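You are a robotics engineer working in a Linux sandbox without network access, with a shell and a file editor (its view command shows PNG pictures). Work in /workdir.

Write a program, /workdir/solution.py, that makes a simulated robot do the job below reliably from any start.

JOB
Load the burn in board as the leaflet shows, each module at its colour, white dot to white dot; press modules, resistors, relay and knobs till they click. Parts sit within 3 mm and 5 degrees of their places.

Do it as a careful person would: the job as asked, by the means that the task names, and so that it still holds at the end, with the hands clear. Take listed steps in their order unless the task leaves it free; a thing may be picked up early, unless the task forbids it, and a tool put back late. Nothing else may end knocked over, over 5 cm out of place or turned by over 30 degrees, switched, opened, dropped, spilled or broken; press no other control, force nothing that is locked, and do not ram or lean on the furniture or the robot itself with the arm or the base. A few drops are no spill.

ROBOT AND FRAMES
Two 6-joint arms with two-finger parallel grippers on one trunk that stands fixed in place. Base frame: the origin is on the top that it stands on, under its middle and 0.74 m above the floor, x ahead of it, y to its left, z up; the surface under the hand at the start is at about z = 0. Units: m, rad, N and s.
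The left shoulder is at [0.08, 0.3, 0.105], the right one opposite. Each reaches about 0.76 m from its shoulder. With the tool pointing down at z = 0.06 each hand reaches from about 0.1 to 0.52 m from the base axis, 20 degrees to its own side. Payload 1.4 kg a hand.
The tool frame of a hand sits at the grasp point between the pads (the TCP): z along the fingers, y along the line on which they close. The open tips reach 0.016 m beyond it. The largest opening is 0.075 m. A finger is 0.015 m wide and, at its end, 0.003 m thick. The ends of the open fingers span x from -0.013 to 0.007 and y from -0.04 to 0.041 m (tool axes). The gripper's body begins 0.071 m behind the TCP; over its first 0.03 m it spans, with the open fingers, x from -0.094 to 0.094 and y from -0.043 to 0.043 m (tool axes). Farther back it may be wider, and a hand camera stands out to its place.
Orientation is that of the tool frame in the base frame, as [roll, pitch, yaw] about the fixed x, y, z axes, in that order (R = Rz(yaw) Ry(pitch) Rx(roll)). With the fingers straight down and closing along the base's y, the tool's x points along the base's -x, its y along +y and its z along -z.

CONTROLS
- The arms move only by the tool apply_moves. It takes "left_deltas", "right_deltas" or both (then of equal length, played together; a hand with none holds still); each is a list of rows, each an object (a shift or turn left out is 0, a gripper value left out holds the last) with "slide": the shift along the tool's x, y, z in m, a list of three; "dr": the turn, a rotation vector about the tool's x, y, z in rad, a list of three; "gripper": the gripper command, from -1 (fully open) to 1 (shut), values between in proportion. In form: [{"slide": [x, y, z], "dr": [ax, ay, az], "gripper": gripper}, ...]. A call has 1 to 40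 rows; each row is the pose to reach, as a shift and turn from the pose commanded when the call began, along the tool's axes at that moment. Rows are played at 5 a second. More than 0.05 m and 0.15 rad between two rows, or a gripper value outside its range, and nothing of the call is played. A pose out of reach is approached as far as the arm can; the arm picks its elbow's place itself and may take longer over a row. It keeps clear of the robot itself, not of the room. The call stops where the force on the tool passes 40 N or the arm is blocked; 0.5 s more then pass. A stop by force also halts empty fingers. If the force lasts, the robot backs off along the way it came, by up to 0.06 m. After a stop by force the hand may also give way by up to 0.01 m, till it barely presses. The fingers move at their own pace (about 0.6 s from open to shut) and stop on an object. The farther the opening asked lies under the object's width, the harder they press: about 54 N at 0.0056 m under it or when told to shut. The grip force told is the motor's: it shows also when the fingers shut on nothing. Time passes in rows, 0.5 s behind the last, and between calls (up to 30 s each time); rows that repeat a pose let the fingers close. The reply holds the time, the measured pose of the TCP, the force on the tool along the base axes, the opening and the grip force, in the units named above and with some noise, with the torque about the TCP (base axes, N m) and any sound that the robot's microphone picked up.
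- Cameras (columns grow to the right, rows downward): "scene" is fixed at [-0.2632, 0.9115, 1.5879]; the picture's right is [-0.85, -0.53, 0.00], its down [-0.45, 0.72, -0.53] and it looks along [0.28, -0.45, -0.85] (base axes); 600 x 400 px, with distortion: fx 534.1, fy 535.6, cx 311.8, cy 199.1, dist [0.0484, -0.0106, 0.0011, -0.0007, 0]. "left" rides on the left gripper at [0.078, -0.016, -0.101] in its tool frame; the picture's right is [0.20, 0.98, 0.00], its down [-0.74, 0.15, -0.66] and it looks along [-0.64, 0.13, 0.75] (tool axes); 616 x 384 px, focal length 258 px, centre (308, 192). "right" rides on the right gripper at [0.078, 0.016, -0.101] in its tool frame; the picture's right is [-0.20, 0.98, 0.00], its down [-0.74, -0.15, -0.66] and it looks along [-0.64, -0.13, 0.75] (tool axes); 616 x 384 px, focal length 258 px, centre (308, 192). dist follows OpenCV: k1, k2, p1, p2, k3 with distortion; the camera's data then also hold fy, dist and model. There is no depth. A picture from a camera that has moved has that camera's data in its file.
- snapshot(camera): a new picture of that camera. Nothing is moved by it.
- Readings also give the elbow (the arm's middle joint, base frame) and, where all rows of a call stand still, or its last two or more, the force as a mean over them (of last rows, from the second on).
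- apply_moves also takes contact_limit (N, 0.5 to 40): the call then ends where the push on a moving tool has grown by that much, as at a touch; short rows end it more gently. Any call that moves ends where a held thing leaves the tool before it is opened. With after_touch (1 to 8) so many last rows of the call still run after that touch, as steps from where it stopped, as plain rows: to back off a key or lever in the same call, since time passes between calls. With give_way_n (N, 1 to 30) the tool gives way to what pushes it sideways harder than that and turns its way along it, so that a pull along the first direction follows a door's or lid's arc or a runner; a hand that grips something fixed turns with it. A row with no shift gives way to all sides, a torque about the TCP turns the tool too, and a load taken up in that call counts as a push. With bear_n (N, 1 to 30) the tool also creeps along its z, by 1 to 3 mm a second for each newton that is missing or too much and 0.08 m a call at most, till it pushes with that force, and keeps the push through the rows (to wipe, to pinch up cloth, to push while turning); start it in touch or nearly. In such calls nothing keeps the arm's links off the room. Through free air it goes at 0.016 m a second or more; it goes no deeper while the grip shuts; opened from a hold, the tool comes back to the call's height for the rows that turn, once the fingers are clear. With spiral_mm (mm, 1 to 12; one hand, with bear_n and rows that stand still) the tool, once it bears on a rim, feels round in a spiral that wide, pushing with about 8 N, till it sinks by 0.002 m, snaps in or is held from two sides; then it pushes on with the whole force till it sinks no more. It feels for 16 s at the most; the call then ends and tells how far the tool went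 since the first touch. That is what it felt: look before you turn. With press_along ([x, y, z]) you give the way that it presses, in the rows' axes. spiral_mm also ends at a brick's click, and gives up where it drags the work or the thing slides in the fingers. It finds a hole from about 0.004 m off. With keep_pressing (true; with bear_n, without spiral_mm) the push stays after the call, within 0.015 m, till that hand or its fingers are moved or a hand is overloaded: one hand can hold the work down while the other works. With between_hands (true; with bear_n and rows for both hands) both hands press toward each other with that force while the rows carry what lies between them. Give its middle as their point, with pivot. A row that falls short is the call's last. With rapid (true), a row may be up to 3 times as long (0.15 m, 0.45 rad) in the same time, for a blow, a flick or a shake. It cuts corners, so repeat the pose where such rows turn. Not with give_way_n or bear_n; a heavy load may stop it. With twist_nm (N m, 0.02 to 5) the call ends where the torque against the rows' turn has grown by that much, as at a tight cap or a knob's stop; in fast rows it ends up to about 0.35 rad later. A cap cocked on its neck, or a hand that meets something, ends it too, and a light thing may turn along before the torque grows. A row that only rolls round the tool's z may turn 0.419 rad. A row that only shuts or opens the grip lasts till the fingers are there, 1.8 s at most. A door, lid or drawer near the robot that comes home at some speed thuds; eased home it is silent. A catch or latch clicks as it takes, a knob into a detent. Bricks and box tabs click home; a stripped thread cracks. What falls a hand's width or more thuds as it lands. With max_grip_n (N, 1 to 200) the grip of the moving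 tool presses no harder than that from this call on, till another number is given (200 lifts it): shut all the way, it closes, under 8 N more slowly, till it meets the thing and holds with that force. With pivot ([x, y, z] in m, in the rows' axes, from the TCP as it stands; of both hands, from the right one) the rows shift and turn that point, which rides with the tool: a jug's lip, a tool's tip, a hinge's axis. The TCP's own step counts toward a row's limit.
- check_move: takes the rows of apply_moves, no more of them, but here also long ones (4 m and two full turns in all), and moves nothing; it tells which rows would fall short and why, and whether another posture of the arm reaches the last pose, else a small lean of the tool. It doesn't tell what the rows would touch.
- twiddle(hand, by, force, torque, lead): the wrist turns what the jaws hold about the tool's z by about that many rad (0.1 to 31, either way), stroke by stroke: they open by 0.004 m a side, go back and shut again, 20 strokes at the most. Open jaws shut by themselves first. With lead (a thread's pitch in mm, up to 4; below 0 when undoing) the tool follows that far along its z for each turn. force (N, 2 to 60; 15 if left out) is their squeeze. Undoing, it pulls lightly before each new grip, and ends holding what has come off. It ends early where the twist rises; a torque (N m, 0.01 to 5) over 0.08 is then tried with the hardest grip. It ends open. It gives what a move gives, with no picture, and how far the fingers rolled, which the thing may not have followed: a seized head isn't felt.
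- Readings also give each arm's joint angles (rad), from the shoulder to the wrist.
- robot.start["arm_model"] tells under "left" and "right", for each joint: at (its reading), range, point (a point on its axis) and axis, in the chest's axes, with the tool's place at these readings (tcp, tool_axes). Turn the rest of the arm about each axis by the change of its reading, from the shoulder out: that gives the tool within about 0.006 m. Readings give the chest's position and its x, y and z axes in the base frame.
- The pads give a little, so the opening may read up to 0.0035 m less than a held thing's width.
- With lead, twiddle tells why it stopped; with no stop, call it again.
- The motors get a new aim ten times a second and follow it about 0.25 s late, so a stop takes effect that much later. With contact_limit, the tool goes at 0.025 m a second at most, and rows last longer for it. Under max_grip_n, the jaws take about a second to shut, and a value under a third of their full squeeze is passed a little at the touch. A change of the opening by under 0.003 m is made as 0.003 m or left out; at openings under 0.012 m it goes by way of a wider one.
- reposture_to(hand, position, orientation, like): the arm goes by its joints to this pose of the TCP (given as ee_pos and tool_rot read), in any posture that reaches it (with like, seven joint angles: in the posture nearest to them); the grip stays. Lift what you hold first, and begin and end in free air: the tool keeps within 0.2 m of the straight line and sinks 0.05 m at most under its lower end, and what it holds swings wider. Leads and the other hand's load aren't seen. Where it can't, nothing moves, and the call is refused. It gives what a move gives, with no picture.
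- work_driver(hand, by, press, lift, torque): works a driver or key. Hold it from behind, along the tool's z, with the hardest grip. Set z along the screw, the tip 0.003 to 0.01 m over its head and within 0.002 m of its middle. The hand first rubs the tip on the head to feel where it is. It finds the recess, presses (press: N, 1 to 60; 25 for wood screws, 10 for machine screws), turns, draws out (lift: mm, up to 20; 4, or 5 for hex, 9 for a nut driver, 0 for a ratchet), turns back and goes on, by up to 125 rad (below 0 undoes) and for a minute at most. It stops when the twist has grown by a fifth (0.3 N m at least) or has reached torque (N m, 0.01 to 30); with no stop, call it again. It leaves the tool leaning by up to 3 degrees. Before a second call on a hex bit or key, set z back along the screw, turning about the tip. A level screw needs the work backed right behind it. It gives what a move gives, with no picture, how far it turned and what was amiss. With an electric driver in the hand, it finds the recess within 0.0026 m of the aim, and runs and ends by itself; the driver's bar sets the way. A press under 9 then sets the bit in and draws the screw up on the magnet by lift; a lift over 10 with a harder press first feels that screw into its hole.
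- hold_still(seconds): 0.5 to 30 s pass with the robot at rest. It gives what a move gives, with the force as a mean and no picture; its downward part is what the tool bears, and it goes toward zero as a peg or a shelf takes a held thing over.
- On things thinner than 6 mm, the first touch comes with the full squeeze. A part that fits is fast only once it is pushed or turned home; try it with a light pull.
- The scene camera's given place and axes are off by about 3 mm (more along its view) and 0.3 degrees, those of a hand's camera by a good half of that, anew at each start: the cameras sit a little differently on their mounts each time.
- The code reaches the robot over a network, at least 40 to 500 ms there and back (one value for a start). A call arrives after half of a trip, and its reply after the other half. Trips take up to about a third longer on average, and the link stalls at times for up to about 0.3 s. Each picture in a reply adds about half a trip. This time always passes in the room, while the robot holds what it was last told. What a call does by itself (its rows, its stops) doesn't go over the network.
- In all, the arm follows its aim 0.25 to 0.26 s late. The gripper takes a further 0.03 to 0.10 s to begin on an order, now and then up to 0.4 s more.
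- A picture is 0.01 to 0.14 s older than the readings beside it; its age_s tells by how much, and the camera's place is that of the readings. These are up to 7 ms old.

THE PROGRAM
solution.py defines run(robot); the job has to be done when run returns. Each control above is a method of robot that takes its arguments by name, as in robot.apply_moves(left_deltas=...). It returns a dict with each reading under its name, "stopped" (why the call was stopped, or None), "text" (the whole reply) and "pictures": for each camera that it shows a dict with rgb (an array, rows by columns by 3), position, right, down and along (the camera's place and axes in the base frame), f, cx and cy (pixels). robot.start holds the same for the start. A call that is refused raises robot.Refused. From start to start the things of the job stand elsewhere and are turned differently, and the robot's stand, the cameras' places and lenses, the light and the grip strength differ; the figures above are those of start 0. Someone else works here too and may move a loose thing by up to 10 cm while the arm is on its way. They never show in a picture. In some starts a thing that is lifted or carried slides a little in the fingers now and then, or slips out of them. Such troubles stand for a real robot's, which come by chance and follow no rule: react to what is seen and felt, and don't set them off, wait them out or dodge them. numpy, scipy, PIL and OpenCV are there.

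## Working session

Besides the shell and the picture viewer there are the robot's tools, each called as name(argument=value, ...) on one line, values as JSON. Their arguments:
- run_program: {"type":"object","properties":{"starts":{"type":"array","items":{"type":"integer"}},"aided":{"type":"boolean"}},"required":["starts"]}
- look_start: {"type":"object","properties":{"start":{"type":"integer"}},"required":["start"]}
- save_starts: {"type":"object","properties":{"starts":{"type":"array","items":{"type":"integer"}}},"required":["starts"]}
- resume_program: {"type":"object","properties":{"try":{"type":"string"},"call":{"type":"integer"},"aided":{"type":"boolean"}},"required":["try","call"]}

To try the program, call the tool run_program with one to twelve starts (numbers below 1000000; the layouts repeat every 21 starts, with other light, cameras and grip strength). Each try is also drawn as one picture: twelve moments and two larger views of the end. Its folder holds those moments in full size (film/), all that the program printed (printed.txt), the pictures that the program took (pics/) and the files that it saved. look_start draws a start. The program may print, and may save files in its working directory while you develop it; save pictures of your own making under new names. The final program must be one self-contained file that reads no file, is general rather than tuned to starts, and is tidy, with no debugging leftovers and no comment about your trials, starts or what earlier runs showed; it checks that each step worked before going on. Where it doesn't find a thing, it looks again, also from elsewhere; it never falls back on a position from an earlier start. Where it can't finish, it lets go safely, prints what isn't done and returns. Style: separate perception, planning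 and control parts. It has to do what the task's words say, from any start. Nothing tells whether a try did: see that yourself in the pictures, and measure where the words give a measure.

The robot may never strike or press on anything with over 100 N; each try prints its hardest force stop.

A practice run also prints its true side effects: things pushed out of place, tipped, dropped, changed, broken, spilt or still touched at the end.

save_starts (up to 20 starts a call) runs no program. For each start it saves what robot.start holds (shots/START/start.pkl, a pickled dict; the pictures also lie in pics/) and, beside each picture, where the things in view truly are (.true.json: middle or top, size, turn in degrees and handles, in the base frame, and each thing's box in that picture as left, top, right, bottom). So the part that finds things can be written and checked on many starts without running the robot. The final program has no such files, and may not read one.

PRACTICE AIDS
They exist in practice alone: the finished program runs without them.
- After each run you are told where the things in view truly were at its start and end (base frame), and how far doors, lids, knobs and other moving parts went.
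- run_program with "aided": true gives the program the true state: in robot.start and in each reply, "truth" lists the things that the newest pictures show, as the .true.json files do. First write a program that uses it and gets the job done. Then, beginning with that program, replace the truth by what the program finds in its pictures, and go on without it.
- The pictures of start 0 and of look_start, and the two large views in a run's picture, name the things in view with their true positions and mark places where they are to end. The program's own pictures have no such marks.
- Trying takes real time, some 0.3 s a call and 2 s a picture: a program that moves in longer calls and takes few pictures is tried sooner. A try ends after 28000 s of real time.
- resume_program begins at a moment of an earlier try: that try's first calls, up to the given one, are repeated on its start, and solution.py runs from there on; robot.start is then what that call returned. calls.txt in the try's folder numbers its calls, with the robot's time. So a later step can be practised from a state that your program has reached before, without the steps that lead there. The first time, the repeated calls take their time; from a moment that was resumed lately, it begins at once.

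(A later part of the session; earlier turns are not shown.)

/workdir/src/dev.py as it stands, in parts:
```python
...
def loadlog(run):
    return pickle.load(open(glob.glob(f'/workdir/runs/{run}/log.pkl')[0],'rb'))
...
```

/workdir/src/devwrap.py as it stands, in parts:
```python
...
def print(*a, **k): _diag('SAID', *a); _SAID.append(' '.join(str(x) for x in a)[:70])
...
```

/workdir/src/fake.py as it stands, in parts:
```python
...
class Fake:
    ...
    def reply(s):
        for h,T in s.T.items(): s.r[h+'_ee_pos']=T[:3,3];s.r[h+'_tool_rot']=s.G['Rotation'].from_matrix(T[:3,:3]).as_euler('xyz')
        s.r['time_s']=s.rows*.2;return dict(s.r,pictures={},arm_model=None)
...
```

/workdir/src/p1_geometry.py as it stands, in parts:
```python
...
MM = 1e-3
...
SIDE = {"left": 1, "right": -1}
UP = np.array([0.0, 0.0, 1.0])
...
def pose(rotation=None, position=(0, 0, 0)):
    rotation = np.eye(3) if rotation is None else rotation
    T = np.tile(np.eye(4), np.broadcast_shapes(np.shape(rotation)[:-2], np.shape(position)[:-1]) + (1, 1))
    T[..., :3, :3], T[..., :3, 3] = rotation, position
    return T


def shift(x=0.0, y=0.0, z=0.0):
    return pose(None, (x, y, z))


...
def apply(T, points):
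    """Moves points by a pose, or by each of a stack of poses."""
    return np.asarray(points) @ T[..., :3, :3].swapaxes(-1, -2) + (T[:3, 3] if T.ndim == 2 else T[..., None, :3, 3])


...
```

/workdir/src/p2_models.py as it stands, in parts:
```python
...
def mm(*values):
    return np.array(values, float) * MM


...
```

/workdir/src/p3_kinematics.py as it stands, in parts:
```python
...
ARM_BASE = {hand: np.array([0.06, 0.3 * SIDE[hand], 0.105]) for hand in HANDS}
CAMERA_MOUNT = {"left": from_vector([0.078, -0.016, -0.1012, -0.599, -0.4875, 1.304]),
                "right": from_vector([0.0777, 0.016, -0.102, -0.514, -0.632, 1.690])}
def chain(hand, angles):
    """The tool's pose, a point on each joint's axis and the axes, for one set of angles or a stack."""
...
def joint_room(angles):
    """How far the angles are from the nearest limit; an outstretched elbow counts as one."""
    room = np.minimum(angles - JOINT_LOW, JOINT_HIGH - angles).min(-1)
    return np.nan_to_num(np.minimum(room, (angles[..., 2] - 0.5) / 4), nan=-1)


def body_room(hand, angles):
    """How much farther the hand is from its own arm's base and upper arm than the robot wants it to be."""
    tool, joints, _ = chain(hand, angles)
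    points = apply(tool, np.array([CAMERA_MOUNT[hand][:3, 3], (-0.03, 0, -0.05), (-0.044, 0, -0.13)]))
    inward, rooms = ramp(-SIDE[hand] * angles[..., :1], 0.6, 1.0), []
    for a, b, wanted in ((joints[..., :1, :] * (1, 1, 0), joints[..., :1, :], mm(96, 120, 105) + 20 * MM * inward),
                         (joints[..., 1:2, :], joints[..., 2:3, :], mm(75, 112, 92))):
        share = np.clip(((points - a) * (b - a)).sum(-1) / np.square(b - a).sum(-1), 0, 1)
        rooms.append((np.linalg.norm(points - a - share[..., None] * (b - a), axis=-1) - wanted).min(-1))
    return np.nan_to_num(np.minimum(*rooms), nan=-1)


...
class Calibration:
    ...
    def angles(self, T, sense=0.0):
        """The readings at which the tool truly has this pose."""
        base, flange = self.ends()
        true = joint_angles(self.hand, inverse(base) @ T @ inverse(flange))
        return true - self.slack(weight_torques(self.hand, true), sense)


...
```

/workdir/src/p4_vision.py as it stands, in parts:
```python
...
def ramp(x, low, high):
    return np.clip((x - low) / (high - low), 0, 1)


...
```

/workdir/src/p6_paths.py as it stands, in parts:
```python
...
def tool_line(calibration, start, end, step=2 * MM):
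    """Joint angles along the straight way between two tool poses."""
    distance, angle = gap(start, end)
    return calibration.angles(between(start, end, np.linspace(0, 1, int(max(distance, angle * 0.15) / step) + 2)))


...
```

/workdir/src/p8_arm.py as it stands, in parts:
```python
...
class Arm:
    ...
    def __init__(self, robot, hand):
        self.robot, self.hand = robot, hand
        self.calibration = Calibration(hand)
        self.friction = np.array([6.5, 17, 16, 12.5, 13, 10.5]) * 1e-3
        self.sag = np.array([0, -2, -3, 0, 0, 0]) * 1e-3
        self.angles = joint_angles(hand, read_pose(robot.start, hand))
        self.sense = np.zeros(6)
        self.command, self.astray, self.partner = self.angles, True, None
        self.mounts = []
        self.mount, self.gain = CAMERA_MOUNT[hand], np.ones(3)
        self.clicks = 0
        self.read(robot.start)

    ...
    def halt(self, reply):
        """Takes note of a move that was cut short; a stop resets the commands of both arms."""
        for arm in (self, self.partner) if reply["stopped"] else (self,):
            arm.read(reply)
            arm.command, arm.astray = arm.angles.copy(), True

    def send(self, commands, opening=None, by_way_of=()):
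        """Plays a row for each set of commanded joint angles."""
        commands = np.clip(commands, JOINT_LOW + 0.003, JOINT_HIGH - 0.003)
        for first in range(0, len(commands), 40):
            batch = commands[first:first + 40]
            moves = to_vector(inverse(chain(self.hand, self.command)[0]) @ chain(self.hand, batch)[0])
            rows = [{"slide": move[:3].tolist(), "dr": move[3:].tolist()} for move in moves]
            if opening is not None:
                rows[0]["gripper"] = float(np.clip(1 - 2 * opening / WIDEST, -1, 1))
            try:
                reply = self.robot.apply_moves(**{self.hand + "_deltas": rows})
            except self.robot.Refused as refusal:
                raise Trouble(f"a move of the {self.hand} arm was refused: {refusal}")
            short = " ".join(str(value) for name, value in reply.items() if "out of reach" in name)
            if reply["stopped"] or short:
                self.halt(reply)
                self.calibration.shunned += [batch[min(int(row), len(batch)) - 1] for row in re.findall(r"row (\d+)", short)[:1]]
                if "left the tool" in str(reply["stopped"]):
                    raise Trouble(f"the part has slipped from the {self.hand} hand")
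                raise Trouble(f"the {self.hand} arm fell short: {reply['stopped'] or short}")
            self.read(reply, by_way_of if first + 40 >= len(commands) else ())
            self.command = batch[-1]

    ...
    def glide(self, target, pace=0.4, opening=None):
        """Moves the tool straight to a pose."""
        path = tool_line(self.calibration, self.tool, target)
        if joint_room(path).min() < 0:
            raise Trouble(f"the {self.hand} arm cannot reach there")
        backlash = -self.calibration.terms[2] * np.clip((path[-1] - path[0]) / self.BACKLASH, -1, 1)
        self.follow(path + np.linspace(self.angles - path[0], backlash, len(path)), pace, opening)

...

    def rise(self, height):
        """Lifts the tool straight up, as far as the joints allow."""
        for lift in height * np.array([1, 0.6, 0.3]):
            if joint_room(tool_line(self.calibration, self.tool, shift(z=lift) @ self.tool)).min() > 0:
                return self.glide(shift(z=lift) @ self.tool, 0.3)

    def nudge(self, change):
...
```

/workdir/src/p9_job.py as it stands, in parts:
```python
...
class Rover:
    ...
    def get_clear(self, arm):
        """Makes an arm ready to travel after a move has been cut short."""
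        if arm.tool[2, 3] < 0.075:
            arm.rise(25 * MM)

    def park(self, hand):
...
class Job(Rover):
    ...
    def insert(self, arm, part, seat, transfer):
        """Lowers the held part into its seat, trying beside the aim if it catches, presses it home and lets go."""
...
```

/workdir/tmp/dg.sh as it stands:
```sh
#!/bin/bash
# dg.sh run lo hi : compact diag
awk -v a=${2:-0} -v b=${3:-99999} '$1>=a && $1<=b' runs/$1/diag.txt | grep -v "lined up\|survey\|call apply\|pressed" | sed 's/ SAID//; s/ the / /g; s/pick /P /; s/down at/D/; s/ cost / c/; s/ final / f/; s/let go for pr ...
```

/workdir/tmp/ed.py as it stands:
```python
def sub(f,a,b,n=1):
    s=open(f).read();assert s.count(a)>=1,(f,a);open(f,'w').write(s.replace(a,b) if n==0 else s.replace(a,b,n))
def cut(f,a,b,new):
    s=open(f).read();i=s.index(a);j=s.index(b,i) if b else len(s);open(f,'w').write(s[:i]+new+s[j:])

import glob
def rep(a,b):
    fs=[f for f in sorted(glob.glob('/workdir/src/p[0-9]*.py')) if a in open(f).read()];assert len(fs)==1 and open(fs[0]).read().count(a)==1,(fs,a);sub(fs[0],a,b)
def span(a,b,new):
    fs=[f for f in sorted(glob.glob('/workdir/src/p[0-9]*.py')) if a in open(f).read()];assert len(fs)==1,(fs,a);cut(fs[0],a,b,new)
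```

```bash
cd /workdir; cp -r src src_bak6; PYTHONPATH=tmp python - <<'E'
from ed import *
rep('''    """How much farther the hand is from its own arm's base and upper arm than the robot wants it to be."""
    tool, joints, _ = chain(hand, angles)
    points = apply(tool, np.array([CAMERA_MOUNT[hand][:3, 3], (-0.03, 0, -0.05), (-0.044, 0, -0.13)]))
    inward, rooms = ramp(-SIDE[hand] * angles[..., :1], 0.6, 1.0), []
    for a, b, wanted in ((joints[..., :1, :] * (1, 1, 0), joints[..., :1, :], mm(96, 120, 105) + 20 * MM * inward),
                         (joints[..., 1:2, :], joints[..., 2:3, :], mm(75, 112, 92))):
        share = np.clip(((points - a) * (b - a)).sum(-1) / np.square(b - a).sum(-1), 0, 1)
        rooms.append((np.linalg.norm(points - a - share[..., None] * (b - a), axis=-1) - wanted).min(-1))
    return np.nan_to_num(np.minimum(*rooms), nan=-1)''',
'''    """How much farther the hand is from both arms' bases and its own upper arm than the robot wants it to be."""
    tool, joints, _ = chain(hand, angles)
    points = apply(tool, np.array([CAMERA_MOUNT[hand][:3, 3], (-0.03, 0, -0.05), (-0.044, 0, -0.13), (0, 0, 0)]))
    base, inward, rooms = ARM_BASE[hand], ramp(-SIDE[hand] * angles[..., :1], 0.6, 1.0), []
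    for a, b, wanted in ((base * (1, 1, 0), base, mm(96, 120, 105, 0) + 20 * MM * inward),
                         (base * (1, -1, 0), base * (1, -1, 1), 150 * MM),
                         (joints[..., 1:2, :], joints[..., 2:3, :], mm(75, 112, 92, 0))):
        share = np.clip(((points - a) * (b - a)).sum(-1) / np.square(b - a).sum(-1), 0, 1)
        rooms.append((np.linalg.norm(points - a - share[..., None] * (b - a), axis=-1) - wanted).min(-1))
    return np.nan_to_num(np.min(rooms, axis=0), nan=-1)''')
rep('''        self.command, self.astray, self.partner = self.angles, True, None
''','''        self.command, self.astray, self.hemmed_in, self.partner = self.angles, True, False, None
''')
rep('''            if reply["stopped"] or short:
                self.halt(reply)''','''            self.hemmed_in = bool(short)
            if reply["stopped"] or short:
                self.halt(reply)''')
rep('''    def rise(self, height):
        """Lifts the tool straight up, as far as the joints allow."""
        for lift in height * np.array([1, 0.6, 0.3]):
            if joint_room(tool_line(self.calibration, self.tool, shift(z=lift) @ self.tool)).min() > 0:
                return self.glide(shift(z=lift) @ self.tool, 0.3)
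''','''    def rise(self, height, way=UP):
        """Lifts the tool in a straight line, as far as the joints allow."""
        for lift in height * np.array([1, 0.6, 0.3]):
            target = pose(None, lift * way) @ self.tool
            if joint_room(tool_line(self.calibration, self.tool, target)).min() > 0:
                return self.glide(target, 0.3)
''')
rep('''        """Makes an arm ready to travel after a move has been cut short."""
        if arm.tool[2, 3] < 0.075:
            arm.rise(25 * MM)
''','''        """Makes an arm ready to travel after a move has been cut short; it rises aslant if the robot's body is above it."""
        if arm.tool[2, 3] < 0.075 or arm.hemmed_in:
            for way in (UP, -arm.tool[:3, 2], np.array([1.5, 0, 0.7]), np.array([0.7, SIDE[arm.hand], 0.3])):
                with contextlib.suppress(Trouble):
                    return arm.rise(25 * MM, way)
''')
E
tmp/dg.sh 020_start57 | cut -c1-9000
```

```text
59 P R left 268 390 006 t0>0 w28 c5.2 f0|64 D 450 260|71 P R left 446 261 012 t35>45 w28 c3.5 f0|76 D 450 260|85 P R left 447 260 019 t10>10 w28 c1.6 f1|90 R 1: DROP|94 search R -> 4|96 NEWCOMER R [466 273 012] 1.84|102 P R left 496 219 010 t18>30 w28 c5.2 f0|107 D 265 405|113 P R left 266 408 007 t30>50 w28 c3.5 f0|118 D 345 240|124 P R left 343 241 019 t10>10 w28 c1.6 f1|142 R 1 OK|150 P R left 466 272 011 t40>40 w28 c3.8 f0|155 D 455 265|165 P R left 456 267 020 t10>10 w28 c1.8 f1|189 R 2 OK|191 R 3: R GONE|205 P R right 477 036 005 t40>40 w28 c4.2 f0|211 D 290 -310|217 P R right 287 -311 014 t5>5 w12 c1.6 f1|222 R 3: DROP|226 search R -> 4|234 P R right 204 023 006 t45>35 w28 c3.6 f0|239 D 400 -290|249 P R right 399 -293 014 t5>5 w12 c1.6 f1|288 R 3 OK|296 P R right 333 -318 014 t0>0 w12 c1.5 f1|314 R 4 OK|317 relay 1: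 right arm fell short: row 16 (row 16: arm would meet robo|335 P relay left 113 -194 012 t40>40 w32 c5.1 f0|340 D 345 240|346 P relay left 338 243 017 t30>50 w22 c3.1 f0|351 D 215 -085|358 P relay right 213 -084 015 t0>0 w22 c1.4 f1|362 relay 1: DROP|418 search relay -> 0|471 search relay -> 0|471 relay 1: no relay is found within reach|524 search relay -> 0|524 relay 1: no relay is found within reach|531 P blueM left 352 375 008 t0>0 w40 c1.9 f1|535 blueM 1: DROP|539 search blueM -> 4|548 P blueM left 360 357 009 t5>5 w26 c2.3 f1|582 blueM 1 OK|591 P redM left 542 296 009 t5>5 w26 c2.3 f1|595 redM 1: DROP|599 search redM -> 4|606 P redM left 305 300 014 t5>5 w40 c1.9 f1|624 redM 1 OK|632 P blueM left 272 162 014 t5>5 w26 c2.3 f1|660 blueM 2 OK|669 P redM left 401 186 014 t15>15 w40 c3.4 f1|697 redM 2 OK|707 P redM left 613 308 008 t40>40 w40 c4.0 f0|712 D 400 225|720 P redM left 398 220 014 t0>0 w40 c1.8 f1|724 redM 3: DROP|728 search redM -> 4|738 P redM left 439 185 013 t5>5 w26 c2.4 f1|756 redM 3 OK|764 P blueM left 274 219 014 t0>0 w26 c1.8 f1|769 blueM 3: DROP|773 search blueM -> 4|782 P blueM left 461 152 013 t5>5 w40 c1.9 f1|792 blueM 3: blueM has slid too far in fingers|795 NEWCOMER knob [ 0.21 -016 009] 1.53|795 D 215 -085|795 blueM 3: something lies where blueM was to be set down|801 D 155 -130|811 P blueM right 155 -126 008 t0>0 w26 c2.0 f1|824 blueM 3 OK|833 P blueM left 298 146 020 t16>5 w26 c1.9 f1|980 blueM 4 OK|988 P redM left 336 158 014 t5>5 w40 c2.3 f1|1003 redM 4 OK|1056 search relay -> 0|1056 relay 1: no relay is found within reach|1109 search relay -> 0|1109 relay 1: no relay is found within reach|1162 search relay -> 0|1162 relay 1: no relay is found within reach|1172 P heat sink right 477 -128 009 t5>5 w30 c1.6 f1|1175 heat sink 1: DROP|1179 search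 heat sink -> 2|1181 NEWCOMER knob [ 0.52 -125 008] 1.96|1189 P heat sink right 487 -079 009 t5>5 w30 c1.6 f1|1212 heat sink 1: clicked 0 home 1 B0.79/745 s0.93+0.8|1220 P heat sink right 285 -223 009 t0>0 w30 c1.4 f1|1244 heat sink 2: clicked 0 home 1 B0.82/570 s0.91+0.9|1249 NEWCOMER knob [ 235 -041 008] 1.49|1255 P knob left 209 -016 009 t0>0 w16 c1.4 f1|1260 knob 1: DROP|1265 knob 1: knob GONE|1269 knob 1: knob GONE|1275 knob 1: knob GONE|1337 search knob -> 4|1340 no plan knob [ 415 -123 034]|1351 P knob right 470 -283 008 t5>5 w16 c1.6 f1|1374 knob 1 OK|1376 no plan knob [ 415 -123 034]|1383 P knob right 437 -356 009 t0>0 w16 c1.4 f1|1383 knob 2: fingers do not get down round knob|1386 no plan knob [ 415 -123 034]|1396 P knob right 438 -355 009 t0>0 w16 c1.4 f1|1468 knob 2 OK|1470 no plan knob [ 415 -123 034]|1480 P knob right 333 -382 009 t0>0 w16 c1.6 f1|1485 knob 3: DROP|1489 search knob -> 4|1491 no plan knob [ 415 -123 034]|1501 P knob right 392 -299 008 t0>0 w16 c1.5 f1|1524 knob 3 OK|1526 no plan knob [ 415 -123 034]|1526 knob 4: no knob is found within reach|1550 search knob -> 4|1556 knob 4: knob GONE|1578 search knob -> 4|1584 knob 4: knob GONE|1645 search knob -> 4|1652 knob 4: knob GONE|1713 search knob -> 4|1716 no plan knob [ 263 -073 039]|1716 knob 4: no knob is found within reach|1772 search knob -> 4|1777 knob 4: knob GONE|1838 search knob -> 4|1843 knob 4: knob GONE|1905 search knob -> 3|1958 search knob -> 4|1962 knob 4: knob GONE|2018 search knob -> 4|2023 knob 4: knob GONE|2086 search knob -> 3|2139 search knob -> 3|2139 knob 4: no knob is found within reach|2140 not done: relay 1, knob 4
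```

```bash
cd /workdir; python - <<'E'
import sys;sys.path.insert(0,'/workdir/src')
from dev import *
L=loadlog('020_start57')
last={}
for e in L['log']:
    if e['kind']=='call' and e['n']>355:
        for t in e['reply'].get('truth') or []:
            s=str(t)
            if 'relay' in s[:60]:
                k=str({a:b for a,b in t.items() if a not in('box','handles')})[:200]
                if last.get('r')!=k: print(e['n'],k); last['r']=k
E
```

```text
388 {'name': 'relay', 'centre': [0.224, -0.05, 0.011], 'size': [0.022, 0.022, 0.032], 'yaw': 113.0, 'tilt': 90, 'foot_top_z': [0.0, 0.022]}
1275 {'name': 'relay', 'centre': [0.223, -0.05, 0.011], 'size': [0.022, 0.022, 0.032], 'yaw': 31.0, 'tilt': 90, 'foot_top_z': [0.0, 0.022]}
```

View /workdir/runs/020_start57/film.png

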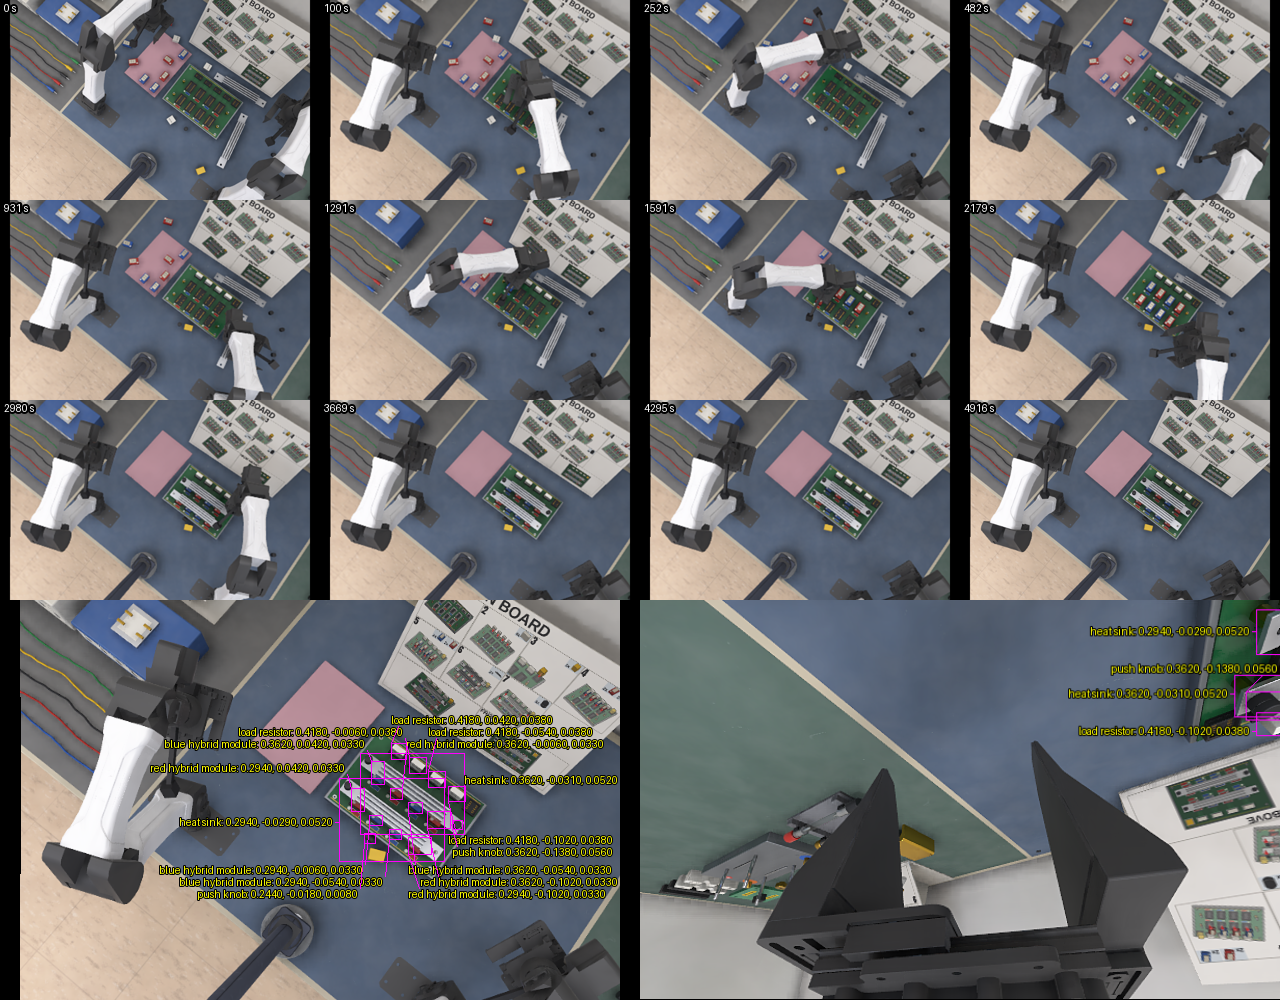

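```bash
cd /workdir; cat src/p5b_parts.py
```

```text
@dataclass(eq=False)
class Part:
    """A part as it was last seen; votes tell which of the ways that look alike its print speaks for."""
    kind: Kind
    pose: np.ndarray
    merit: float
    votes: np.ndarray = 0.0
    seated: bool = False

    def likely_ways(self):
        votes = self.votes + np.zeros(len(self.kind.same_look))
        return self.kind.same_look[votes > votes.max() - 1]

    def is_read(self):
        """Whether it is known which way round it lies."""
        return len(self.likely_ways()) == len(self.kind.same_use)

    def goals(self, place):
        """The poses in which it would be rightly at a place, as far as its print has been read."""
        return place @ self.kind.same_use @ inverse(self.kind.same_look[np.argmax(self.votes)])


@dataclass(eq=False)
class Seat:
    """Where a part belongs, in the board's frame."""
    name: str
    kind: Kind
    pose: np.ndarray
    part: Part = None


def board_seats(views):
    """The seats in the leaflet's order; the modules' colours are read from the patches before their sockets."""
    sockets = list(itertools.product(ROWS, COLUMNS))
    redness = np.zeros(len(sockets))
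    for view, fit in views:
        for k, (y, x) in enumerate(sockets):
            points = np.c_[rectangle(x + PATCH_OFFSET, y + MARK_OFFSET, 9 * MM, 3 * MM), np.zeros(4)]
            local = apply(fit.pose, points)
            shown = view.open_to(local) & ~hidden(points, inverse(fit.pose)[:3, 3], BOARD.planes)
            redness[k] += shown @ sample(view.evidence("red") - view.evidence("blue"), view.pixels(local))
    kinds = [RED_MODULE if value > np.median(redness) else BLUE_MODULE for value in redness]
    places = [(RESISTOR, x, RESISTOR_ROW, SOCKET_FLOOR) for x in COLUMNS]
    places += [(RELAY, RELAY_COLUMN, RESISTOR_ROW, SOCKET_FLOOR)]
    places += [(kind, x, y, SOCKET_FLOOR) for kind, (y, x) in zip(kinds, sockets)]
    places += [(SINK, 0, y, POST_SHOULDER) for y in ROWS]
    places += [(KNOB, x, y, POST_SHOULDER + 5 * MM) for y in ROWS for x in (-POST_COLUMN, POST_COLUMN)]
    return [Seat(f"{kind.name} {1 + [other[0] for other in places[:k]].count(kind)}", kind, shift(x, y, z + kind.half[2]))
            for k, (kind, x, y, z) in enumerate(places)]


class Scene:
    """What is known of the bench and the things on it."""

    def __init__(self, arms):
        self.arms = arms
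        self.bench, self.slack = shift(0.34), 0.1
        self.board = self.leaflet = self.mat = None
        self.parts, self.board_views, self.phantoms = [], [], []
        self.surveyed = False

    def loaded_board(self):
        """The board's shape with the parts that sit on it; the heat sinks have play, so their edges don't count."""
        shape = copy.deepcopy(BOARD)
        for part in self.parts:
            if part.seated:
                shape.include(part.kind.shape, inverse(self.board) @ part.pose, part.kind is not SINK)
        return shape

    def fixtures(self):
        things = [(STAND, np.eye(4)), (surroundings_shape(self.slack), self.bench)]
        things += [(BOARD, self.board), (LEAFLET, self.leaflet), (MAT, self.mat)]
        return [(shape, T) for shape, T in things if T is not None]

    def things(self, *without):
        return self.fixtures() + [(part.kind.shape, part.pose) for part in self.parts if part not in without]

    def blockers(self, view, T, radius, things):
        """The solids, in the camera's frame, that may hide a thing of this radius at T."""
        eye, back = view.camera[:3, 3], inverse(view.camera)
        ray = eye + np.linspace(0, 1, 40)[:, None] * (T[:3, 3] - eye)
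        planes = np.concatenate([moved_planes(shape.planes, at) for shape, at in things])
        outside = (planes[..., :3] @ ray.T + planes[..., 3:]).max(1).min(1)
        return moved_planes(planes[outside < radius], back)

    def support(self, point):
        """The height of what a loose part would lie on here."""
        for shape, T in ((BOARD, self.board), (MAT, self.mat)):
            if T is not None and (np.abs(apply(inverse(T), point)[:2]) < np.abs(np.vstack(shape.hulls)).max(0)[:2]).all():
                return BOARD_TOP + 5 * MM if shape is BOARD else MAT_TOP
        return 0.0

    def is_uneven(self, points):
        """Whether a part that spans these points may lie aslant."""
        supports = [self.support(point) for point in points]
        return np.ptp(supports) > 0 or max(supports) > MAT_TOP


class TopView:
    """Several pictures laid together on the bench, each counting where it shows the most detail."""

    CELL = 3 * MM

    def __init__(self, scene, views, near=None):
        self.views, self.grid = views, bench_grid(self.CELL)
        if near is not None:
            self.grid = self.grid[np.abs(self.grid[:, 0, 0] - near[0]) < 0.2][:, np.abs(self.grid[0, :, 1] - near[1]) < 0.2]
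        self.solids = {view: solids_round(scene, view) for view in views}
        coarse = self.grid[1::3, 1::3] + 0.01 * UP
        self.details = [cv2.resize(self.detail(view, coarse.reshape(-1, 3)).reshape(coarse.shape[:2]),
                                   self.grid.shape[1::-1]) for view in views]

    def detail(self, view, points):
        """Pixels per mm with which a view shows level faces at these points; 0 where it does not."""
        sight = view.camera[:3, 3] - points
        distance = np.linalg.norm(sight, axis=1)
        shown = view.sees(points)
        shown[shown] = ~hidden(points[shown], view.camera[:3, 3], self.solids[view], -6 * MM)
        return (shown * view.focal[0] * MM / distance * np.sqrt(np.maximum(sight[:, 2] / distance, 0))).astype(np.float32)

    def evidence(self, colour, height, unseen=0.0):
        """A colour's evidence at this height; unseen stands where no picture shows anything."""
        total, weight = unseen * 0.2 ** 4, 0.2 ** 4
        for view, detail in zip(self.views, self.details):
            maps = view.evidence(colour), cv2.GaussianBlur(np.float32(view.free), (0, 0), 1.0)
            seen, free = from_above(view, maps, self.grid, height) * detail ** 4
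            total, weight = total + seen, weight + free
        return (total / weight).astype(np.float32)

    def matches(self, shape, yaws, height=0.0):
        """For each cell, the best agreement of a level shape that stands there, from -1 to 1, and its yaw."""
        patches = {colour: rows[rows[:, 5] > 0.5] for colour, rows in shape.patches.items()}
        size = int(max(np.linalg.norm(rows[:, :2], axis=1).max() for rows in patches.values()) / self.CELL) + 2
        layers = [(self.evidence(colour, height + z), rows[rows[:, 2].round(2) == z])
                  for colour, rows in patches.items() for z in np.unique(rows[:, 2].round(2))]
        best, best_yaw = -np.inf, 0.0
        for yaw in yaws:
            score = 0
            for seen, rows in layers:
                kernel = np.zeros((2 * size + 1, 2 * size + 1), np.float32)
                cells = np.round(apply(turn(2, yaw), rows[:, :3])[:, :2] / self.CELL).astype(int) + size
                np.add.at(kernel, tuple(cells.T), rows[:, 6])
                score = score + cv2.filter2D(seen, -1, kernel, borderType=cv2.BORDER_CONSTANT)
            best, best_yaw = np.maximum(best, score), np.where(score > best, yaw, best_yaw)
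        return best / sum(np.abs(rows[:, 6]).sum() for _, rows in layers), best_yaw

    def best_match(self, shape, yaws, least):
        score, yaw = self.matches(shape, yaws)
        cell = np.unravel_index(score.argmax(), score.shape)
        return planar(*self.grid[cell][:2], yaw[cell]) if score[cell] > least else None

    def peaks(self, score, least, apart):
        """The cells where a score is greatest within some distance, the best first."""
        size = 2 * int(apart / self.CELL) + 1
        cells = np.argwhere((score >= cv2.dilate(score, np.ones((size, size)))) & (score > least))
        return sorted(map(tuple, cells), key=lambda cell: -score[cell])

    def best_views(self, points, count):
        merit = np.array([self.detail(view, points).mean() * (self.detail(view, points) > 0).mean() ** 2 for view in self.views])
        return [self.views[k] for k in np.argsort(-merit)[:count] if merit[k] > 0.2]


def solids_round(scene, view):
    """The robot's own solids and the leaflet, in the base frame, as they stood for a view."""
    shapes = [(STAND, np.eye(4)), (arm_shape(view.hand, view.angles, False), np.eye(4))]
    shapes += [(arm_shape(hand, angles), np.eye(4)) for hand, angles in view.others.items()]
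    shapes += [(LEAFLET, scene.leaflet)] if scene.leaflet is not None else []
    return np.concatenate([moved_planes(shape.planes, T) for shape, T in shapes])


def level_doubt(T, across, up, tilt, yaw):
    """Independent errors of a pose along the base's axes, as moves in its own frame."""
    return np.kron(np.eye(2), T[:3, :3].T) @ np.diag([across, across, up, tilt, tilt, yaw])


def fit_part(view, kind, guess, root, blockers=None):
    """Fits a part near a guess in the camera's frame; root holds the guess's errors as columns."""
    prior, fits = np.linalg.inv(root @ root.T + 1e-10 * np.eye(6)), []
    starts = [(search_pose(view, kind.shape, guess, root), (3, 2, 1.5, 1.5)), (guess, (5, 4, 3, 2, 1.5, 1.5))]
    if kind is SINK:
        starts += [(T @ shift(y=y), reaches) for T, reaches in starts for y in mm(-9, -4.5, 4.5, 9)]
    for start, reaches in starts:
        fit = fit_edges(view, kind.shape, start, prior, blockers, reaches, anchor=guess)
        score, shown = colour_score(view, kind.shape, fit.pose[None])
        fit.area = max(shown[0], 30)
        fit.match = score[0] / fit.area
        fits.append(fit)
    return best_fit(fits)


def resting(kind, faces, point, support, yaws):
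    """Poses of a part that lies at a point with one of these faces up."""
    tops = np.abs(faces[:, 2, :3]) @ kind.half
    return (pose(None, np.c_[np.tile(point[:2], (len(tops), 1)), support + tops])[:, None] @ turn(2, yaws) @ faces[:, None]).reshape(-1, 4, 4)


def tumbled(kind, flat, ground, count=6000):
    """Poses round these flat ones, most of them aslant, each of which rests on the ground."""
    rng = np.random.default_rng(0)
    poses = flat[rng.integers(len(flat), size=count)]
    turns = rng.standard_normal((count, 3)) * rng.choice((0.2, 1, 1), (count, 1)) * (0.3, 0.3, 0.1) / length_of(kind) ** 0.5
    poses[:, :3, :3] = Rotation.from_rotvec(turns).as_matrix() @ poses[:, :3, :3]
    poses[:, :2, 3] += rng.standard_normal((count, 2)) * 5 * MM
    points = apply(poses, part_points(kind)[::1 + len(part_points(kind)) // 200])
    poses[:, 2, 3] += (ground.height(points) - points[..., 2]).max(1)
    return poses


def length_of(kind):
    """How many times longer than a module a part is, at least 1."""
    return max(kind.half.max() / (20 * MM), 1.0)


def fit_likeliest(view, kind, poses, blockers):
    """Fits a part from those of many poses that match the picture's colours best."""
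    local = inverse(view.camera) @ poses
    score = np.concatenate([colour_score(view, kind.shape, local[k:k + 250], 1.5)[0] for k in range(0, len(local), 250)])
    fits = []
    while len(fits) < 5 and np.isfinite(score.max()):
        k = score.argmax()
        root = level_doubt(poses[k], 3 * MM, 3 * MM, 0.1 / length_of(kind), 0.15 / length_of(kind))
        fits.append(fit_part(view, kind, local[k], root, blockers))
        alike = poses[k] @ kind.same_look
        score[(alike[:, 2, :3] @ poses[:, 2, :3].T).max(0) > 0.8] -= 0.2 * abs(score[k])
        score[gap(alike[:, None], poses)[1].min(0) < 0.45 / length_of(kind)] = -np.inf
    return best_fit(fits)


def fit_lying(scene, view, kind, point, yaw, without=None):
    """Fits a part that shows within a centimetre or so of a point: flat or, on an edge or after a fall, aslant."""
    things, sight = scene.things(without), point - view.camera[:3, 3]
    blockers = scene.blockers(view, pose(None, point), kind.half.max() * 2, things)
    offsets = pose(None, mm(*itertools.product((-8, -4, 0, 4, 8), (-8, -4, 0, 4, 8), (0,))))
    yaws = yaw + np.arange(0, 360, 360 if kind is SINK else 15) * DEG
    flat = (offsets[:, None] @ resting(kind, kind.lies, point, scene.support(point), yaws)).reshape(-1, 4, 4)
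    flat[:, :2, 3] += np.outer(flat[:, 2, 3] - point[2], sight[:2] / min(sight[2], -0.05))
    fit = fit_likeliest(view, kind, flat, blockers)
    if merit(fit) < 1.5 and (scene.surveyed or scene.is_uneven(point + np.c_[circle(0, 0, kind.half.max() + 15 * MM, 8), np.zeros(8)])):
        fit = best_fit([fit, fit_likeliest(view, kind, tumbled(kind, flat, Terrain(things)), blockers)], 0.1)
    return fit, blockers


def merit(fit):
    return fit.quality + fit.match


def best_fit(fits, head_start=0.0):
    """The best of rival fits in one picture, where explaining more of it counts; the first may get a head start."""
    area = max(fit.area for fit in fits)
    return max(fits, key=lambda fit: fit.quality + fit.match * fit.area / area + head_start * (fit is fits[0]))


def is_traced(fit):
    """Whether a part's edges show where it is expected; in the hand's shade its colours may not."""
    return fit.quality > 0.5 and fit.count >= 10


def is_sure(fit):
    return is_traced(fit) and merit(fit) > 0.6


def distance_to(part, point):
    return np.linalg.norm(np.maximum(np.abs(apply(inverse(part.pose), point)) - part.kind.half, 0))


def overlaps(part, other):
    """Whether two parts claim the same room."""
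    core = np.clip(part_points(other.kind), 4 * MM - other.kind.half, other.kind.half - 4 * MM)
    return (np.abs(apply(inverse(part.pose) @ other.pose, core)) < part.kind.half).all(1).any()


def credit(scene, kind, fit, point):
    """How far a fit speaks for a part at a new place: little else is so coloured, but much is black or white."""
    doubts = sum(other is kind and np.linalg.norm((place - point)[:2]) < 0.02 for other, place in scene.phantoms)
    if kind.colour not in ("black", "white"):
        return merit(fit) + 0.35 - 0.25 * doubts
    return merit(fit) - 0.25 * (doubts + (scene.support(point) > MAT_TOP))


def rivals(scene, kind):
    """The known parts at whose place none of this kind can be; what was taken for a resistor may be a piece of a larger part."""
    return [part for part in scene.parts if part.seated or part.kind is not RESISTOR or kind not in (SINK, *MODULES)]


def without_parts(view, parts):
    """A view whose colour maps leave out these parts."""
    view = copy.copy(view)
    view.free = view.free.copy()
    for part in parts:
        for corners in part.kind.shape.hulls:
            local = apply(inverse(view.camera) @ part.pose, corners)
            if local[:, 2].min() > 0.03:
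                view.cover(local + 2 * MM * unit(local - local.mean(0)))
    return view


def candidates(scene, top, kind, on_board, plain=False):
    """Places on the bench or the board where the colours hint at a part of this kind, or plainly show one.

    Each comes with a yaw, the likeliest first.
    """
    height = on_board * (BOARD_TOP + (20 * MM if kind in (SINK, KNOB) else 10 * MM)) + kind.half.min() * (1 if kind is SINK else 1.5)
    if kind is SINK:
        score, yaws = top.matches(kind.shape, np.arange(0, 180, 2) * DEG, height)
        cells = top.peaks(score, 0.2 if plain else -0.1, 0.02)
    else:
        seen, size = top.evidence(kind.colour, height, -1.0), np.median(kind.half) / top.CELL
        if kind in MODULES:
            seen = cv2.morphologyEx(seen, cv2.MORPH_CLOSE, cv2.getStructuringElement(cv2.MORPH_ELLIPSE, (9, 9)))
        score = cv2.GaussianBlur(seen, (0, 0), 0.75 * size) - cv2.GaussianBlur(seen, (0, 0), 2.2 * size)
        cells, yaws = top.peaks(score, 0.5 if plain else 0.2, 0.012), 0 * score
    for cell in cells:
        point = top.grid[cell] + height * UP
        x, y, _ = point - scene.bench[:3, 3]
        if point[0] > 0.03 and x < BENCH_BACK and abs(y) < BENCH_SIDE - 0.02 and (scene.support(point) > MAT_TOP) == on_board:
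            if all(distance_to(part, point) > 3 * MM for part in rivals(scene, kind)):
                yield point, yaws[cell]


def parts_at(scene, top, kind, places, wanted):
    """Loose parts of a kind, not known yet, that lie at some of these places, the surest first."""
    found, kept = [], []
    for point, yaw in places:
        for view in top.best_views(point + mm((0, 0, 10), (15, 0, -4), (-15, 0, -4), (0, 15, -4), (0, -15, -4)), 2):
            fit, _ = fit_lying(scene, view, kind, point, yaw)
            if is_sure(fit):
                found.append(Part(kind, laid_down(scene, kind, view.camera @ fit.pose), credit(scene, kind, fit, point)))
        kept = []
        for part in sorted(found, key=lambda part: -part.merit):
            if not any(overlaps(part, other) for other in rivals(scene, kind) + kept):
                kept.append(part)
        if sum(part.merit > 1.55 for part in kept) >= wanted:
            break
    return kept[:wanted]


def find_parts(scene, views, kind, wanted):
    """Missing parts of a kind, wherever the pictures show them."""
    alike = [part for part in rivals(scene, kind) if kind.colour in part.kind.shape.patches]
    top = TopView(scene, [without_parts(view, alike) for view in views])
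    places = list(itertools.islice(candidates(scene, top, kind, False), wanted + (12 if kind is SINK else 5)))
    places += itertools.islice(candidates(scene, top, kind, True), 4 if scene.surveyed else 0)
    return parts_at(scene, top, kind, places, wanted)


def find_newcomers(scene, view, kind, near):
    """Parts of a kind that a close picture plainly shows round a point, where none is known."""
    top = TopView(scene, [without_parts(view, scene.parts)], near)
    places = [(point, yaw) for point, yaw in candidates(scene, top, kind, False, True)
              if np.linalg.norm((point - near)[:2]) < 0.07 + kind.half.max()]
    return [part for part in parts_at(scene, top, kind, places[:2], 1)
            if part.merit > 1.4 and not any(overlaps(part, other) for other in scene.parts)
            and part.pose[2, 3] - np.abs(levelled(part.pose)[2, :3]) @ kind.half < MAT_TOP + 3 * MM]


def legibility(view, face, lettering, cell=0.25 * MM):
    """How much better a print, at a pose in the camera's frame, reads this way round than upside down."""
    sheet = np.zeros((80, 400), np.uint8)
    cv2.putText(sheet, lettering.text, (10, 60), cv2.FONT_HERSHEY_SIMPLEX, 2, 255, 7)
    left, top, width, height = cv2.boundingRect(sheet)
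    size = np.round(2 * lettering.half / cell).astype(int)
    ink = cv2.resize(sheet[top:top + height, left:left + width], tuple(size), interpolation=cv2.INTER_AREA)
    along, across = np.meshgrid(*((np.arange(count) - (count - 1) / 2) * cell for count in size + (36, 24)))
    uv = view.pixels(apply(face, np.stack([along, -across, 0 * along], -1)))
    seen = sample(view.rgb, uv)[..., :2].sum(-1)
    seen = cv2.morphologyEx(seen, cv2.MORPH_CLOSE, np.ones((25, 1))) - seen
    blur = 1 / np.linalg.norm([uv[0, 1] - uv[0, 0], uv[1, 0] - uv[0, 0]], axis=1)
    ink = cv2.GaussianBlur(np.pad(ink, 8).astype(np.float32), (0, 0), sigmaX=blur[0], sigmaY=blur[1])
    seen, ink = (image - cv2.GaussianBlur(image, (0, 0), 5) for image in (seen, ink))
    upright, inverted = (cv2.matchTemplate(seen, ink[8:-8, 8:-8][::way, ::way].copy(), cv2.TM_CCOEFF_NORMED).max()
                         for way in (1, -1))
    return (upright - inverted) * ramp(max(upright, inverted), 0.55, 0.75)


def hole_votes(view, T, blockers):
    """How far the picture speaks for a knob at T, in the camera's frame, having its hole at one end or the other."""
    votes = []
    for way in KNOB.same_look[::len(KNOB.same_use)]:
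        face = T @ way @ KNOB.lettering.frame
        local = apply(face, np.array([np.c_[circle(0, 0, radius, 16), np.zeros(16)] for radius in mm(1.5, 5.7)]))
        shown = np.array([view.open_to(ring) & ~hidden(ring, np.zeros(3), blockers) for ring in local])
        facing, vote = -face[:3, 2] @ unit(face[:3, 3]), 0.0
        if facing > 0.35 and shown[0].all() and shown[1].mean() > 0.4:
            middle, rim = (np.median(sample(view.rgb, view.pixels(ring[seen])).sum(1)) + 1 for ring, seen in zip(local, shown))
            detail = view.focal[0] * MM / np.linalg.norm(face[:3, 3]) * facing
            vote = np.clip((0.8 - middle / rim) / 0.08, -2, 3) * ramp(detail, 0.25, 0.9)
        votes.append(vote)
    return np.repeat(votes, len(KNOB.same_use))


def print_votes(view, kind, T, blockers=()):
    """For each way round that a part at T, in the camera's frame, could be: how far the picture speaks for it."""
    votes, lettering = np.zeros(len(kind.same_look)), kind.lettering
    if kind is KNOB:
        return hole_votes(view, T, blockers)
    if lettering is None:
        return votes
    along, across = np.meshgrid(np.linspace(-1, 1, 21), (-2.3, -1.9, -0.5, 0, 0.5, 1.9, 2.3))
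    points = np.c_[along.ravel() * lettering.half[0], across.ravel() * lettering.half[1], 0 * along.ravel()]
    for (k, way), use in itertools.product(enumerate(kind.same_look), kind.same_use):
        face = T @ (way @ use) @ lettering.frame
        local = apply(face, points)
        facing = -face[:3, 2] @ unit(face[:3, 3])
        shown = (view.open_to(local) & ~hidden(local, np.zeros(3), blockers)).reshape(along.shape).all(0)
        if facing > 0.25 and shown.mean() > 0.4:
            rows = sample(view.rgb, view.pixels(local)).sum(1).reshape(along.shape)[:, shown].mean(1)
            darkness = 1 - rows[2:5].mean() / min(rows[:2].mean(), rows[5:].mean())
            detail = view.focal[0] * MM / np.linalg.norm(face[:3, 3]) * facing
            vote = np.clip(darkness / 0.04 - 1, -1, 2)
            if vote > 0 and shown.mean() > 0.7:
                vote += 5 * legibility(view, face, lettering)
            votes[k] += vote * ramp(detail, 0.25, 0.9) * shown.mean()
    return votes


def refit_loose(scene, view, part, doubt=3 * MM):
    """Fits a loose part near where it is thought to be; gives the fit, with its pose in the camera's frame."""
    blockers = scene.blockers(view, part.pose, part.kind.half.max() * 1.5, scene.things(part))
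    corners = apply(part.pose, np.array(list(itertools.product((-1, 1), repeat=3))) * (part.kind.half + 4 * MM))
    uneven, long = scene.is_uneven(corners) or gap(part.pose, levelled(part.pose))[1] > 0.05, length_of(part.kind)
    root = level_doubt(part.pose, doubt, 3 * MM if uneven else 1.5 * MM, (0.12 if uneven else 0.012) / long ** 0.5, doubt / (40 * MM) / long)
    fit = fit_part(view, part.kind, inverse(view.camera) @ part.pose, root, blockers)
    if is_sure(fit):
        part.votes = part.votes + print_votes(view, part.kind, fit.pose, blockers)
    return fit


def laid_down(scene, kind, T):
    """The pose of a part that lies flat on what is under it, if T is nearly that; else T."""
    flat = levelled(T)
    flat[2, 3] = scene.support(T[:3, 3]) + np.abs(flat[2, :3]) @ kind.half
    return flat if flat[2, 3] < BOARD_TOP + 5 * MM and gap(flat, T)[0] < 4 * MM and gap(flat, T)[1] * kind.half.max() < 1.5 * MM else T


def fit_held(view, kind, held):
    """Fits a part between the fingers; held is its likely pose in the tool's frame."""
    fits = []
    for slide in (1, 3):
        pivot = apply(inverse(held), (0, 0, 10 * MM))
        swing = 0.03 if kind is SINK else 0.06
        doubt = np.diag([1.5 * MM * slide, 0.7 * MM, 1.5 * MM * slide, 0.01, swing * slide, 0.01])
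        root = adjoint(pose(held[:3, :3].T, pivot)) @ doubt
        fits.append(fit_part(view, kind, inverse(view.mount) @ held, root))
        if merit(fits[-1]) > 1.3:
            break
    return best_fit(fits)


def fit_loaded_board(scene, view, blockers=None):
    """Fits the board, with what sits on it, near where it is thought to be."""
    shape, guess = scene.loaded_board(), inverse(view.camera) @ scene.board
    fit = search_board(view, shape, guess, 1, blockers)
    return fit if board_is_sure(fit) else search_board(view, shape, guess, 4, blockers)


def fit_seated(scene, view, part, board):
    """Fits a part at its seat; board is the board's pose in the camera's frame."""
    placed = board @ inverse(scene.board)
    things = [(BOARD, scene.board)] + [(other.kind.shape, other.pose) for other in scene.parts if other.seated and other is not part]
    blockers = np.concatenate([moved_planes(shape.planes, placed @ T) for shape, T in things])
    return fit_part(view, part.kind, placed @ part.pose, level_doubt(part.pose, 0.5 * MM, 3 * MM, 0.4 * MM / part.kind.half.max(), 0.01), blockers)
```

```bash
cd /workdir; cat src/dev.py; cat tmp/fv2.py; cat tmp/v.py
```

```text
import sys,pickle,cv2,numpy as np,time,glob
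sys.path.insert(0,'/workdir/src')
import explib as X
np.set_printoptions(precision=4,suppress=True,linewidth=200)
for _f in sorted(glob.glob('/workdir/src/p[0-9]*.py')): exec(compile(open(_f).read(),_f,'exec'))
KN={k.name:k for k in KINDS}
rot_z=lambda a:turn(2,a)
def snaps(run): return [e for e in pickle.load(open(f'/workdir/runs/{run}/log.pkl','rb')) if e['kind']=='snap']
def draw(view,items,sc=2,crop=None,gamma=1):
    im=view.picture['rgb'][...,::-1]
    im=(255*(np.clip(im,0,255)/255.)**(1/gamma)).astype(np.uint8)
    im=cv2.resize(im,None,fx=sc,fy=sc,interpolation=cv2.INTER_CUBIC)
    for it in items:
        shape,T=it[:2];col=it[2] if len(it)>2 else (0,255,255)
        e=visible_edges(view,shape,T,it[3] if len(it)>3 else None)
        for u in view.pixels(apply(T,e[:,:3])):
            cv2.circle(im,tuple(int(x) for x in ((u+.5)*sc-.5)*16),8 if sc<4 else 14,col,-1,cv2.LINE_AA,4)
    if crop is not None:
        x,y,w,h=[int(v*sc) for v in crop];P=int(300*sc);im=np.pad(im,((P,P),(P,P),(0,0)))[max(0,P+y-h):P+y+h,max(0,P+x-w):P+x+w]
    return cv2.rotate(im,cv2.ROTATE_180)
def tile(ims,cols,out):
    ims=list(ims);H=max(i.shape[0] for i in ims);W=max(i.shape[1] for i in ims)
    ims=[np.pad(i,((0,H-i.shape[0]),(0,W-i.shape[1]),(0,0))) for i in ims]
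    while len(ims)%cols: ims.append(np.zeros_like(ims[0]))
    cv2.imwrite(out,np.vstack([np.hstack(ims[i:i+cols]) for i in range(0,len(ims),cols)]))
def label(im,t):
    im=np.ascontiguousarray(im);cv2.putText(im,t,(3,14),0,.45,(0,0,0),3);cv2.putText(im,t,(3,14),0,.45,(255,255,255),1);return im
def tune(build,P,obs,names=None,reaches=(3,3,2,2,1.5,1.5,1.5),damp=.05,verbose=True):
    """obs: list of dict(v=view,T=pose,prior=info,anchor=pose or None,arg=extra for build,blockers)"""
    P=dict(P);names=names or list(P)
    for reach in reaches:
        H=np.eye(len(names))*damp;g=np.zeros(len(names));res={};qs=[];cache={}
        for o in obs:
            arg=o.get('arg',())
            if arg not in cache:
                B=build(P,*arg);base=B.edges[:,:3].copy()
                dP=np.stack([(build({**P,n:P[n]+.01},*arg).edges[:,:3]-base)/.01 for n in names],-1)
                B.edges[:,16]=B.edges[:,16]+np.arange(len(base))*100;cache[arg]=B,dP
            B,dP=cache[arg];v=o['v'];anchor=o.setdefault('anchor',o['T'])
            f=fit_edges(v,B,o['T'],o['prior'],o.get('blockers'),reaches=(reach,reach),anchor=anchor);o['T']=T=f.pose;qs.append(f.quality);o['q']=f.quality
            e=visible_edges(v,B,T,o.get('blockers'));idx=(e[:,16]//100).astype(int);tag=(e[:,16]%100).astype(int)
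            if len(e)<12: continue
            found,n,st=measure_edges(v,e,T,reach)
            miss=((found-v.pixels(apply(T,e[:,:3])))*n).sum(1)
            w=ramp(st,3,14)/(1+(miss/(.35*reach))**2)**2/(.8*reach)**2
            J=edge_jacobian(v,e[:,:3],n,T);Jp=np.einsum('ni,nik->nk',J[:,:3],dP[idx])
            A=np.linalg.inv(J.T@(J*w[:,None])+o['prior']);C=Jp.T@(J*w[:,None])
            H+=Jp.T@(Jp*w[:,None])-C@A@C.T;g+=Jp.T@(w*miss)-C@A@(J.T@(w*miss)-o['prior']@to_vector(inverse(anchor)@T))
            for t in set(tag): res.setdefault(t,[]).append(np.c_[miss,st][tag==t])
        for n,x in zip(names,np.linalg.solve(H,g)): P[n]+=x*1.2
    if verbose:
        print('quality',np.round(qs,2));print({n:round(float(x),2) for n,x in P.items()})
        for t,r in sorted(res.items()):
            r=np.vstack(r);print(t,len(r),'med %.2f medabs %.2f strength %.0f'%(np.median(r[:,0]),np.median(abs(r[:,0])),np.median(r[:,1])),end='; ')
        print()
    return P
import os,types
def loadlog(run):
    return pickle.load(open(glob.glob(f'/workdir/runs/{run}/log.pkl')[0],'rb'))
def decode(p): return dict(p,rgb=cv2.imdecode(p['rgb'],1))
def logviews(run,L=None,keep=lambda e:True):
    L=L or loadlog(run);calls={e['n']:e for e in L['log'] if e['kind']=='call'};out=[]
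    arms={h:types.SimpleNamespace(hand=h,calibration=Calibration(h),mount=CAMERA_MOUNT[h],gain=np.ones(3)) for h in HANDS}
    for e in L['log']:
        if e['kind']=='view' and keep(e):
            a=arms[e['hand']];a.opening=e['opening'];a.sense=e['sense'];a.mount=e['mount'];a.gain=e.get('gain',np.ones(3));a.calibration.terms=e['terms']
            r=calls[e['n']]['reply'];v=HandView(decode(r['pictures'][e['hand']]),a,e['angles']);v.n=e['n'];v.truth=r.get('truth');out.append(v);o=HANDS[1-HANDS.index(v.hand)];v.others={o:joint_angles(o,read_pose([calls[k]['reply'] for k in sorted(calls) if k<=e['n'] and o+'_ee_pos' in calls[k]['reply']][-1],o))}
    return L,arms,out
def alltruth(L):
    T={}
    for r in [L['start']]+[e['reply'] for e in L['log'] if e['kind']=='call']:
        for t in r.get('truth') or []: T[t['name'],tuple(np.round(t['centre'],3))]=t
    return list(T.values())
"fv2.py run:n  draws held+board fits"
import sys;sys.path.insert(0,'/workdir/src')
from dev import *
ims=[]
for a in sys.argv[1:]:
  run,ns=a.split(':');L=loadlog(run)
  for n in map(int,ns.split(',')):
    F=[e for e in L['log'] if e['kind']=='fit' and e['n']==n];L,arms,(v,)=logviews(run,L,lambda e:e['n']==n)
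    h=[f for f in F if f['f']=='fit_held'][0];b=[f for f in F if f['f']=='fit_loaded_board'][0];u=v.pixels(h['pose'][None,:3,3])[0]
    hand=hand_shape(round(v.opening/MM))
    for items in ([],[(KN[h['what']].shape,h['pose']),(BOARD,b['pose'],(0,0,255))]): ims.append(label(draw(v,items,5,(u[0],u[1]-15,60,55),1.8),str(n)))
tile(ims,2,'/workdir/tmp/a.png')
"v.py scale run:n[,n..] ... shows logged hand pictures"
import sys;sys.path.insert(0,'/workdir/src')
from dev import *
sc=float(sys.argv[1]);ims=[]
for a in sys.argv[2:]:
    run,ns=a.split(':');ns=[int(x) for x in ns.split(',')];L=loadlog(run);al=[e['n'] for e in L['log'] if e['kind']=='view'];ns=[max(m for m in al if m<=n) for n in ns]
    L,arms,vs=logviews(run,L,lambda e:e['n'] in ns);by={e['n']:e['by'] for e in L['log'] if e['kind']=='view'}
    ims+=[label(draw(v,[],sc,None,1.3),'%s %d %s'%(run,v.n,by[v.n])) for v in vs]
tile(ims,max(1,int(1250/ims[0].shape[1])),'/workdir/tmp/a.png')
```

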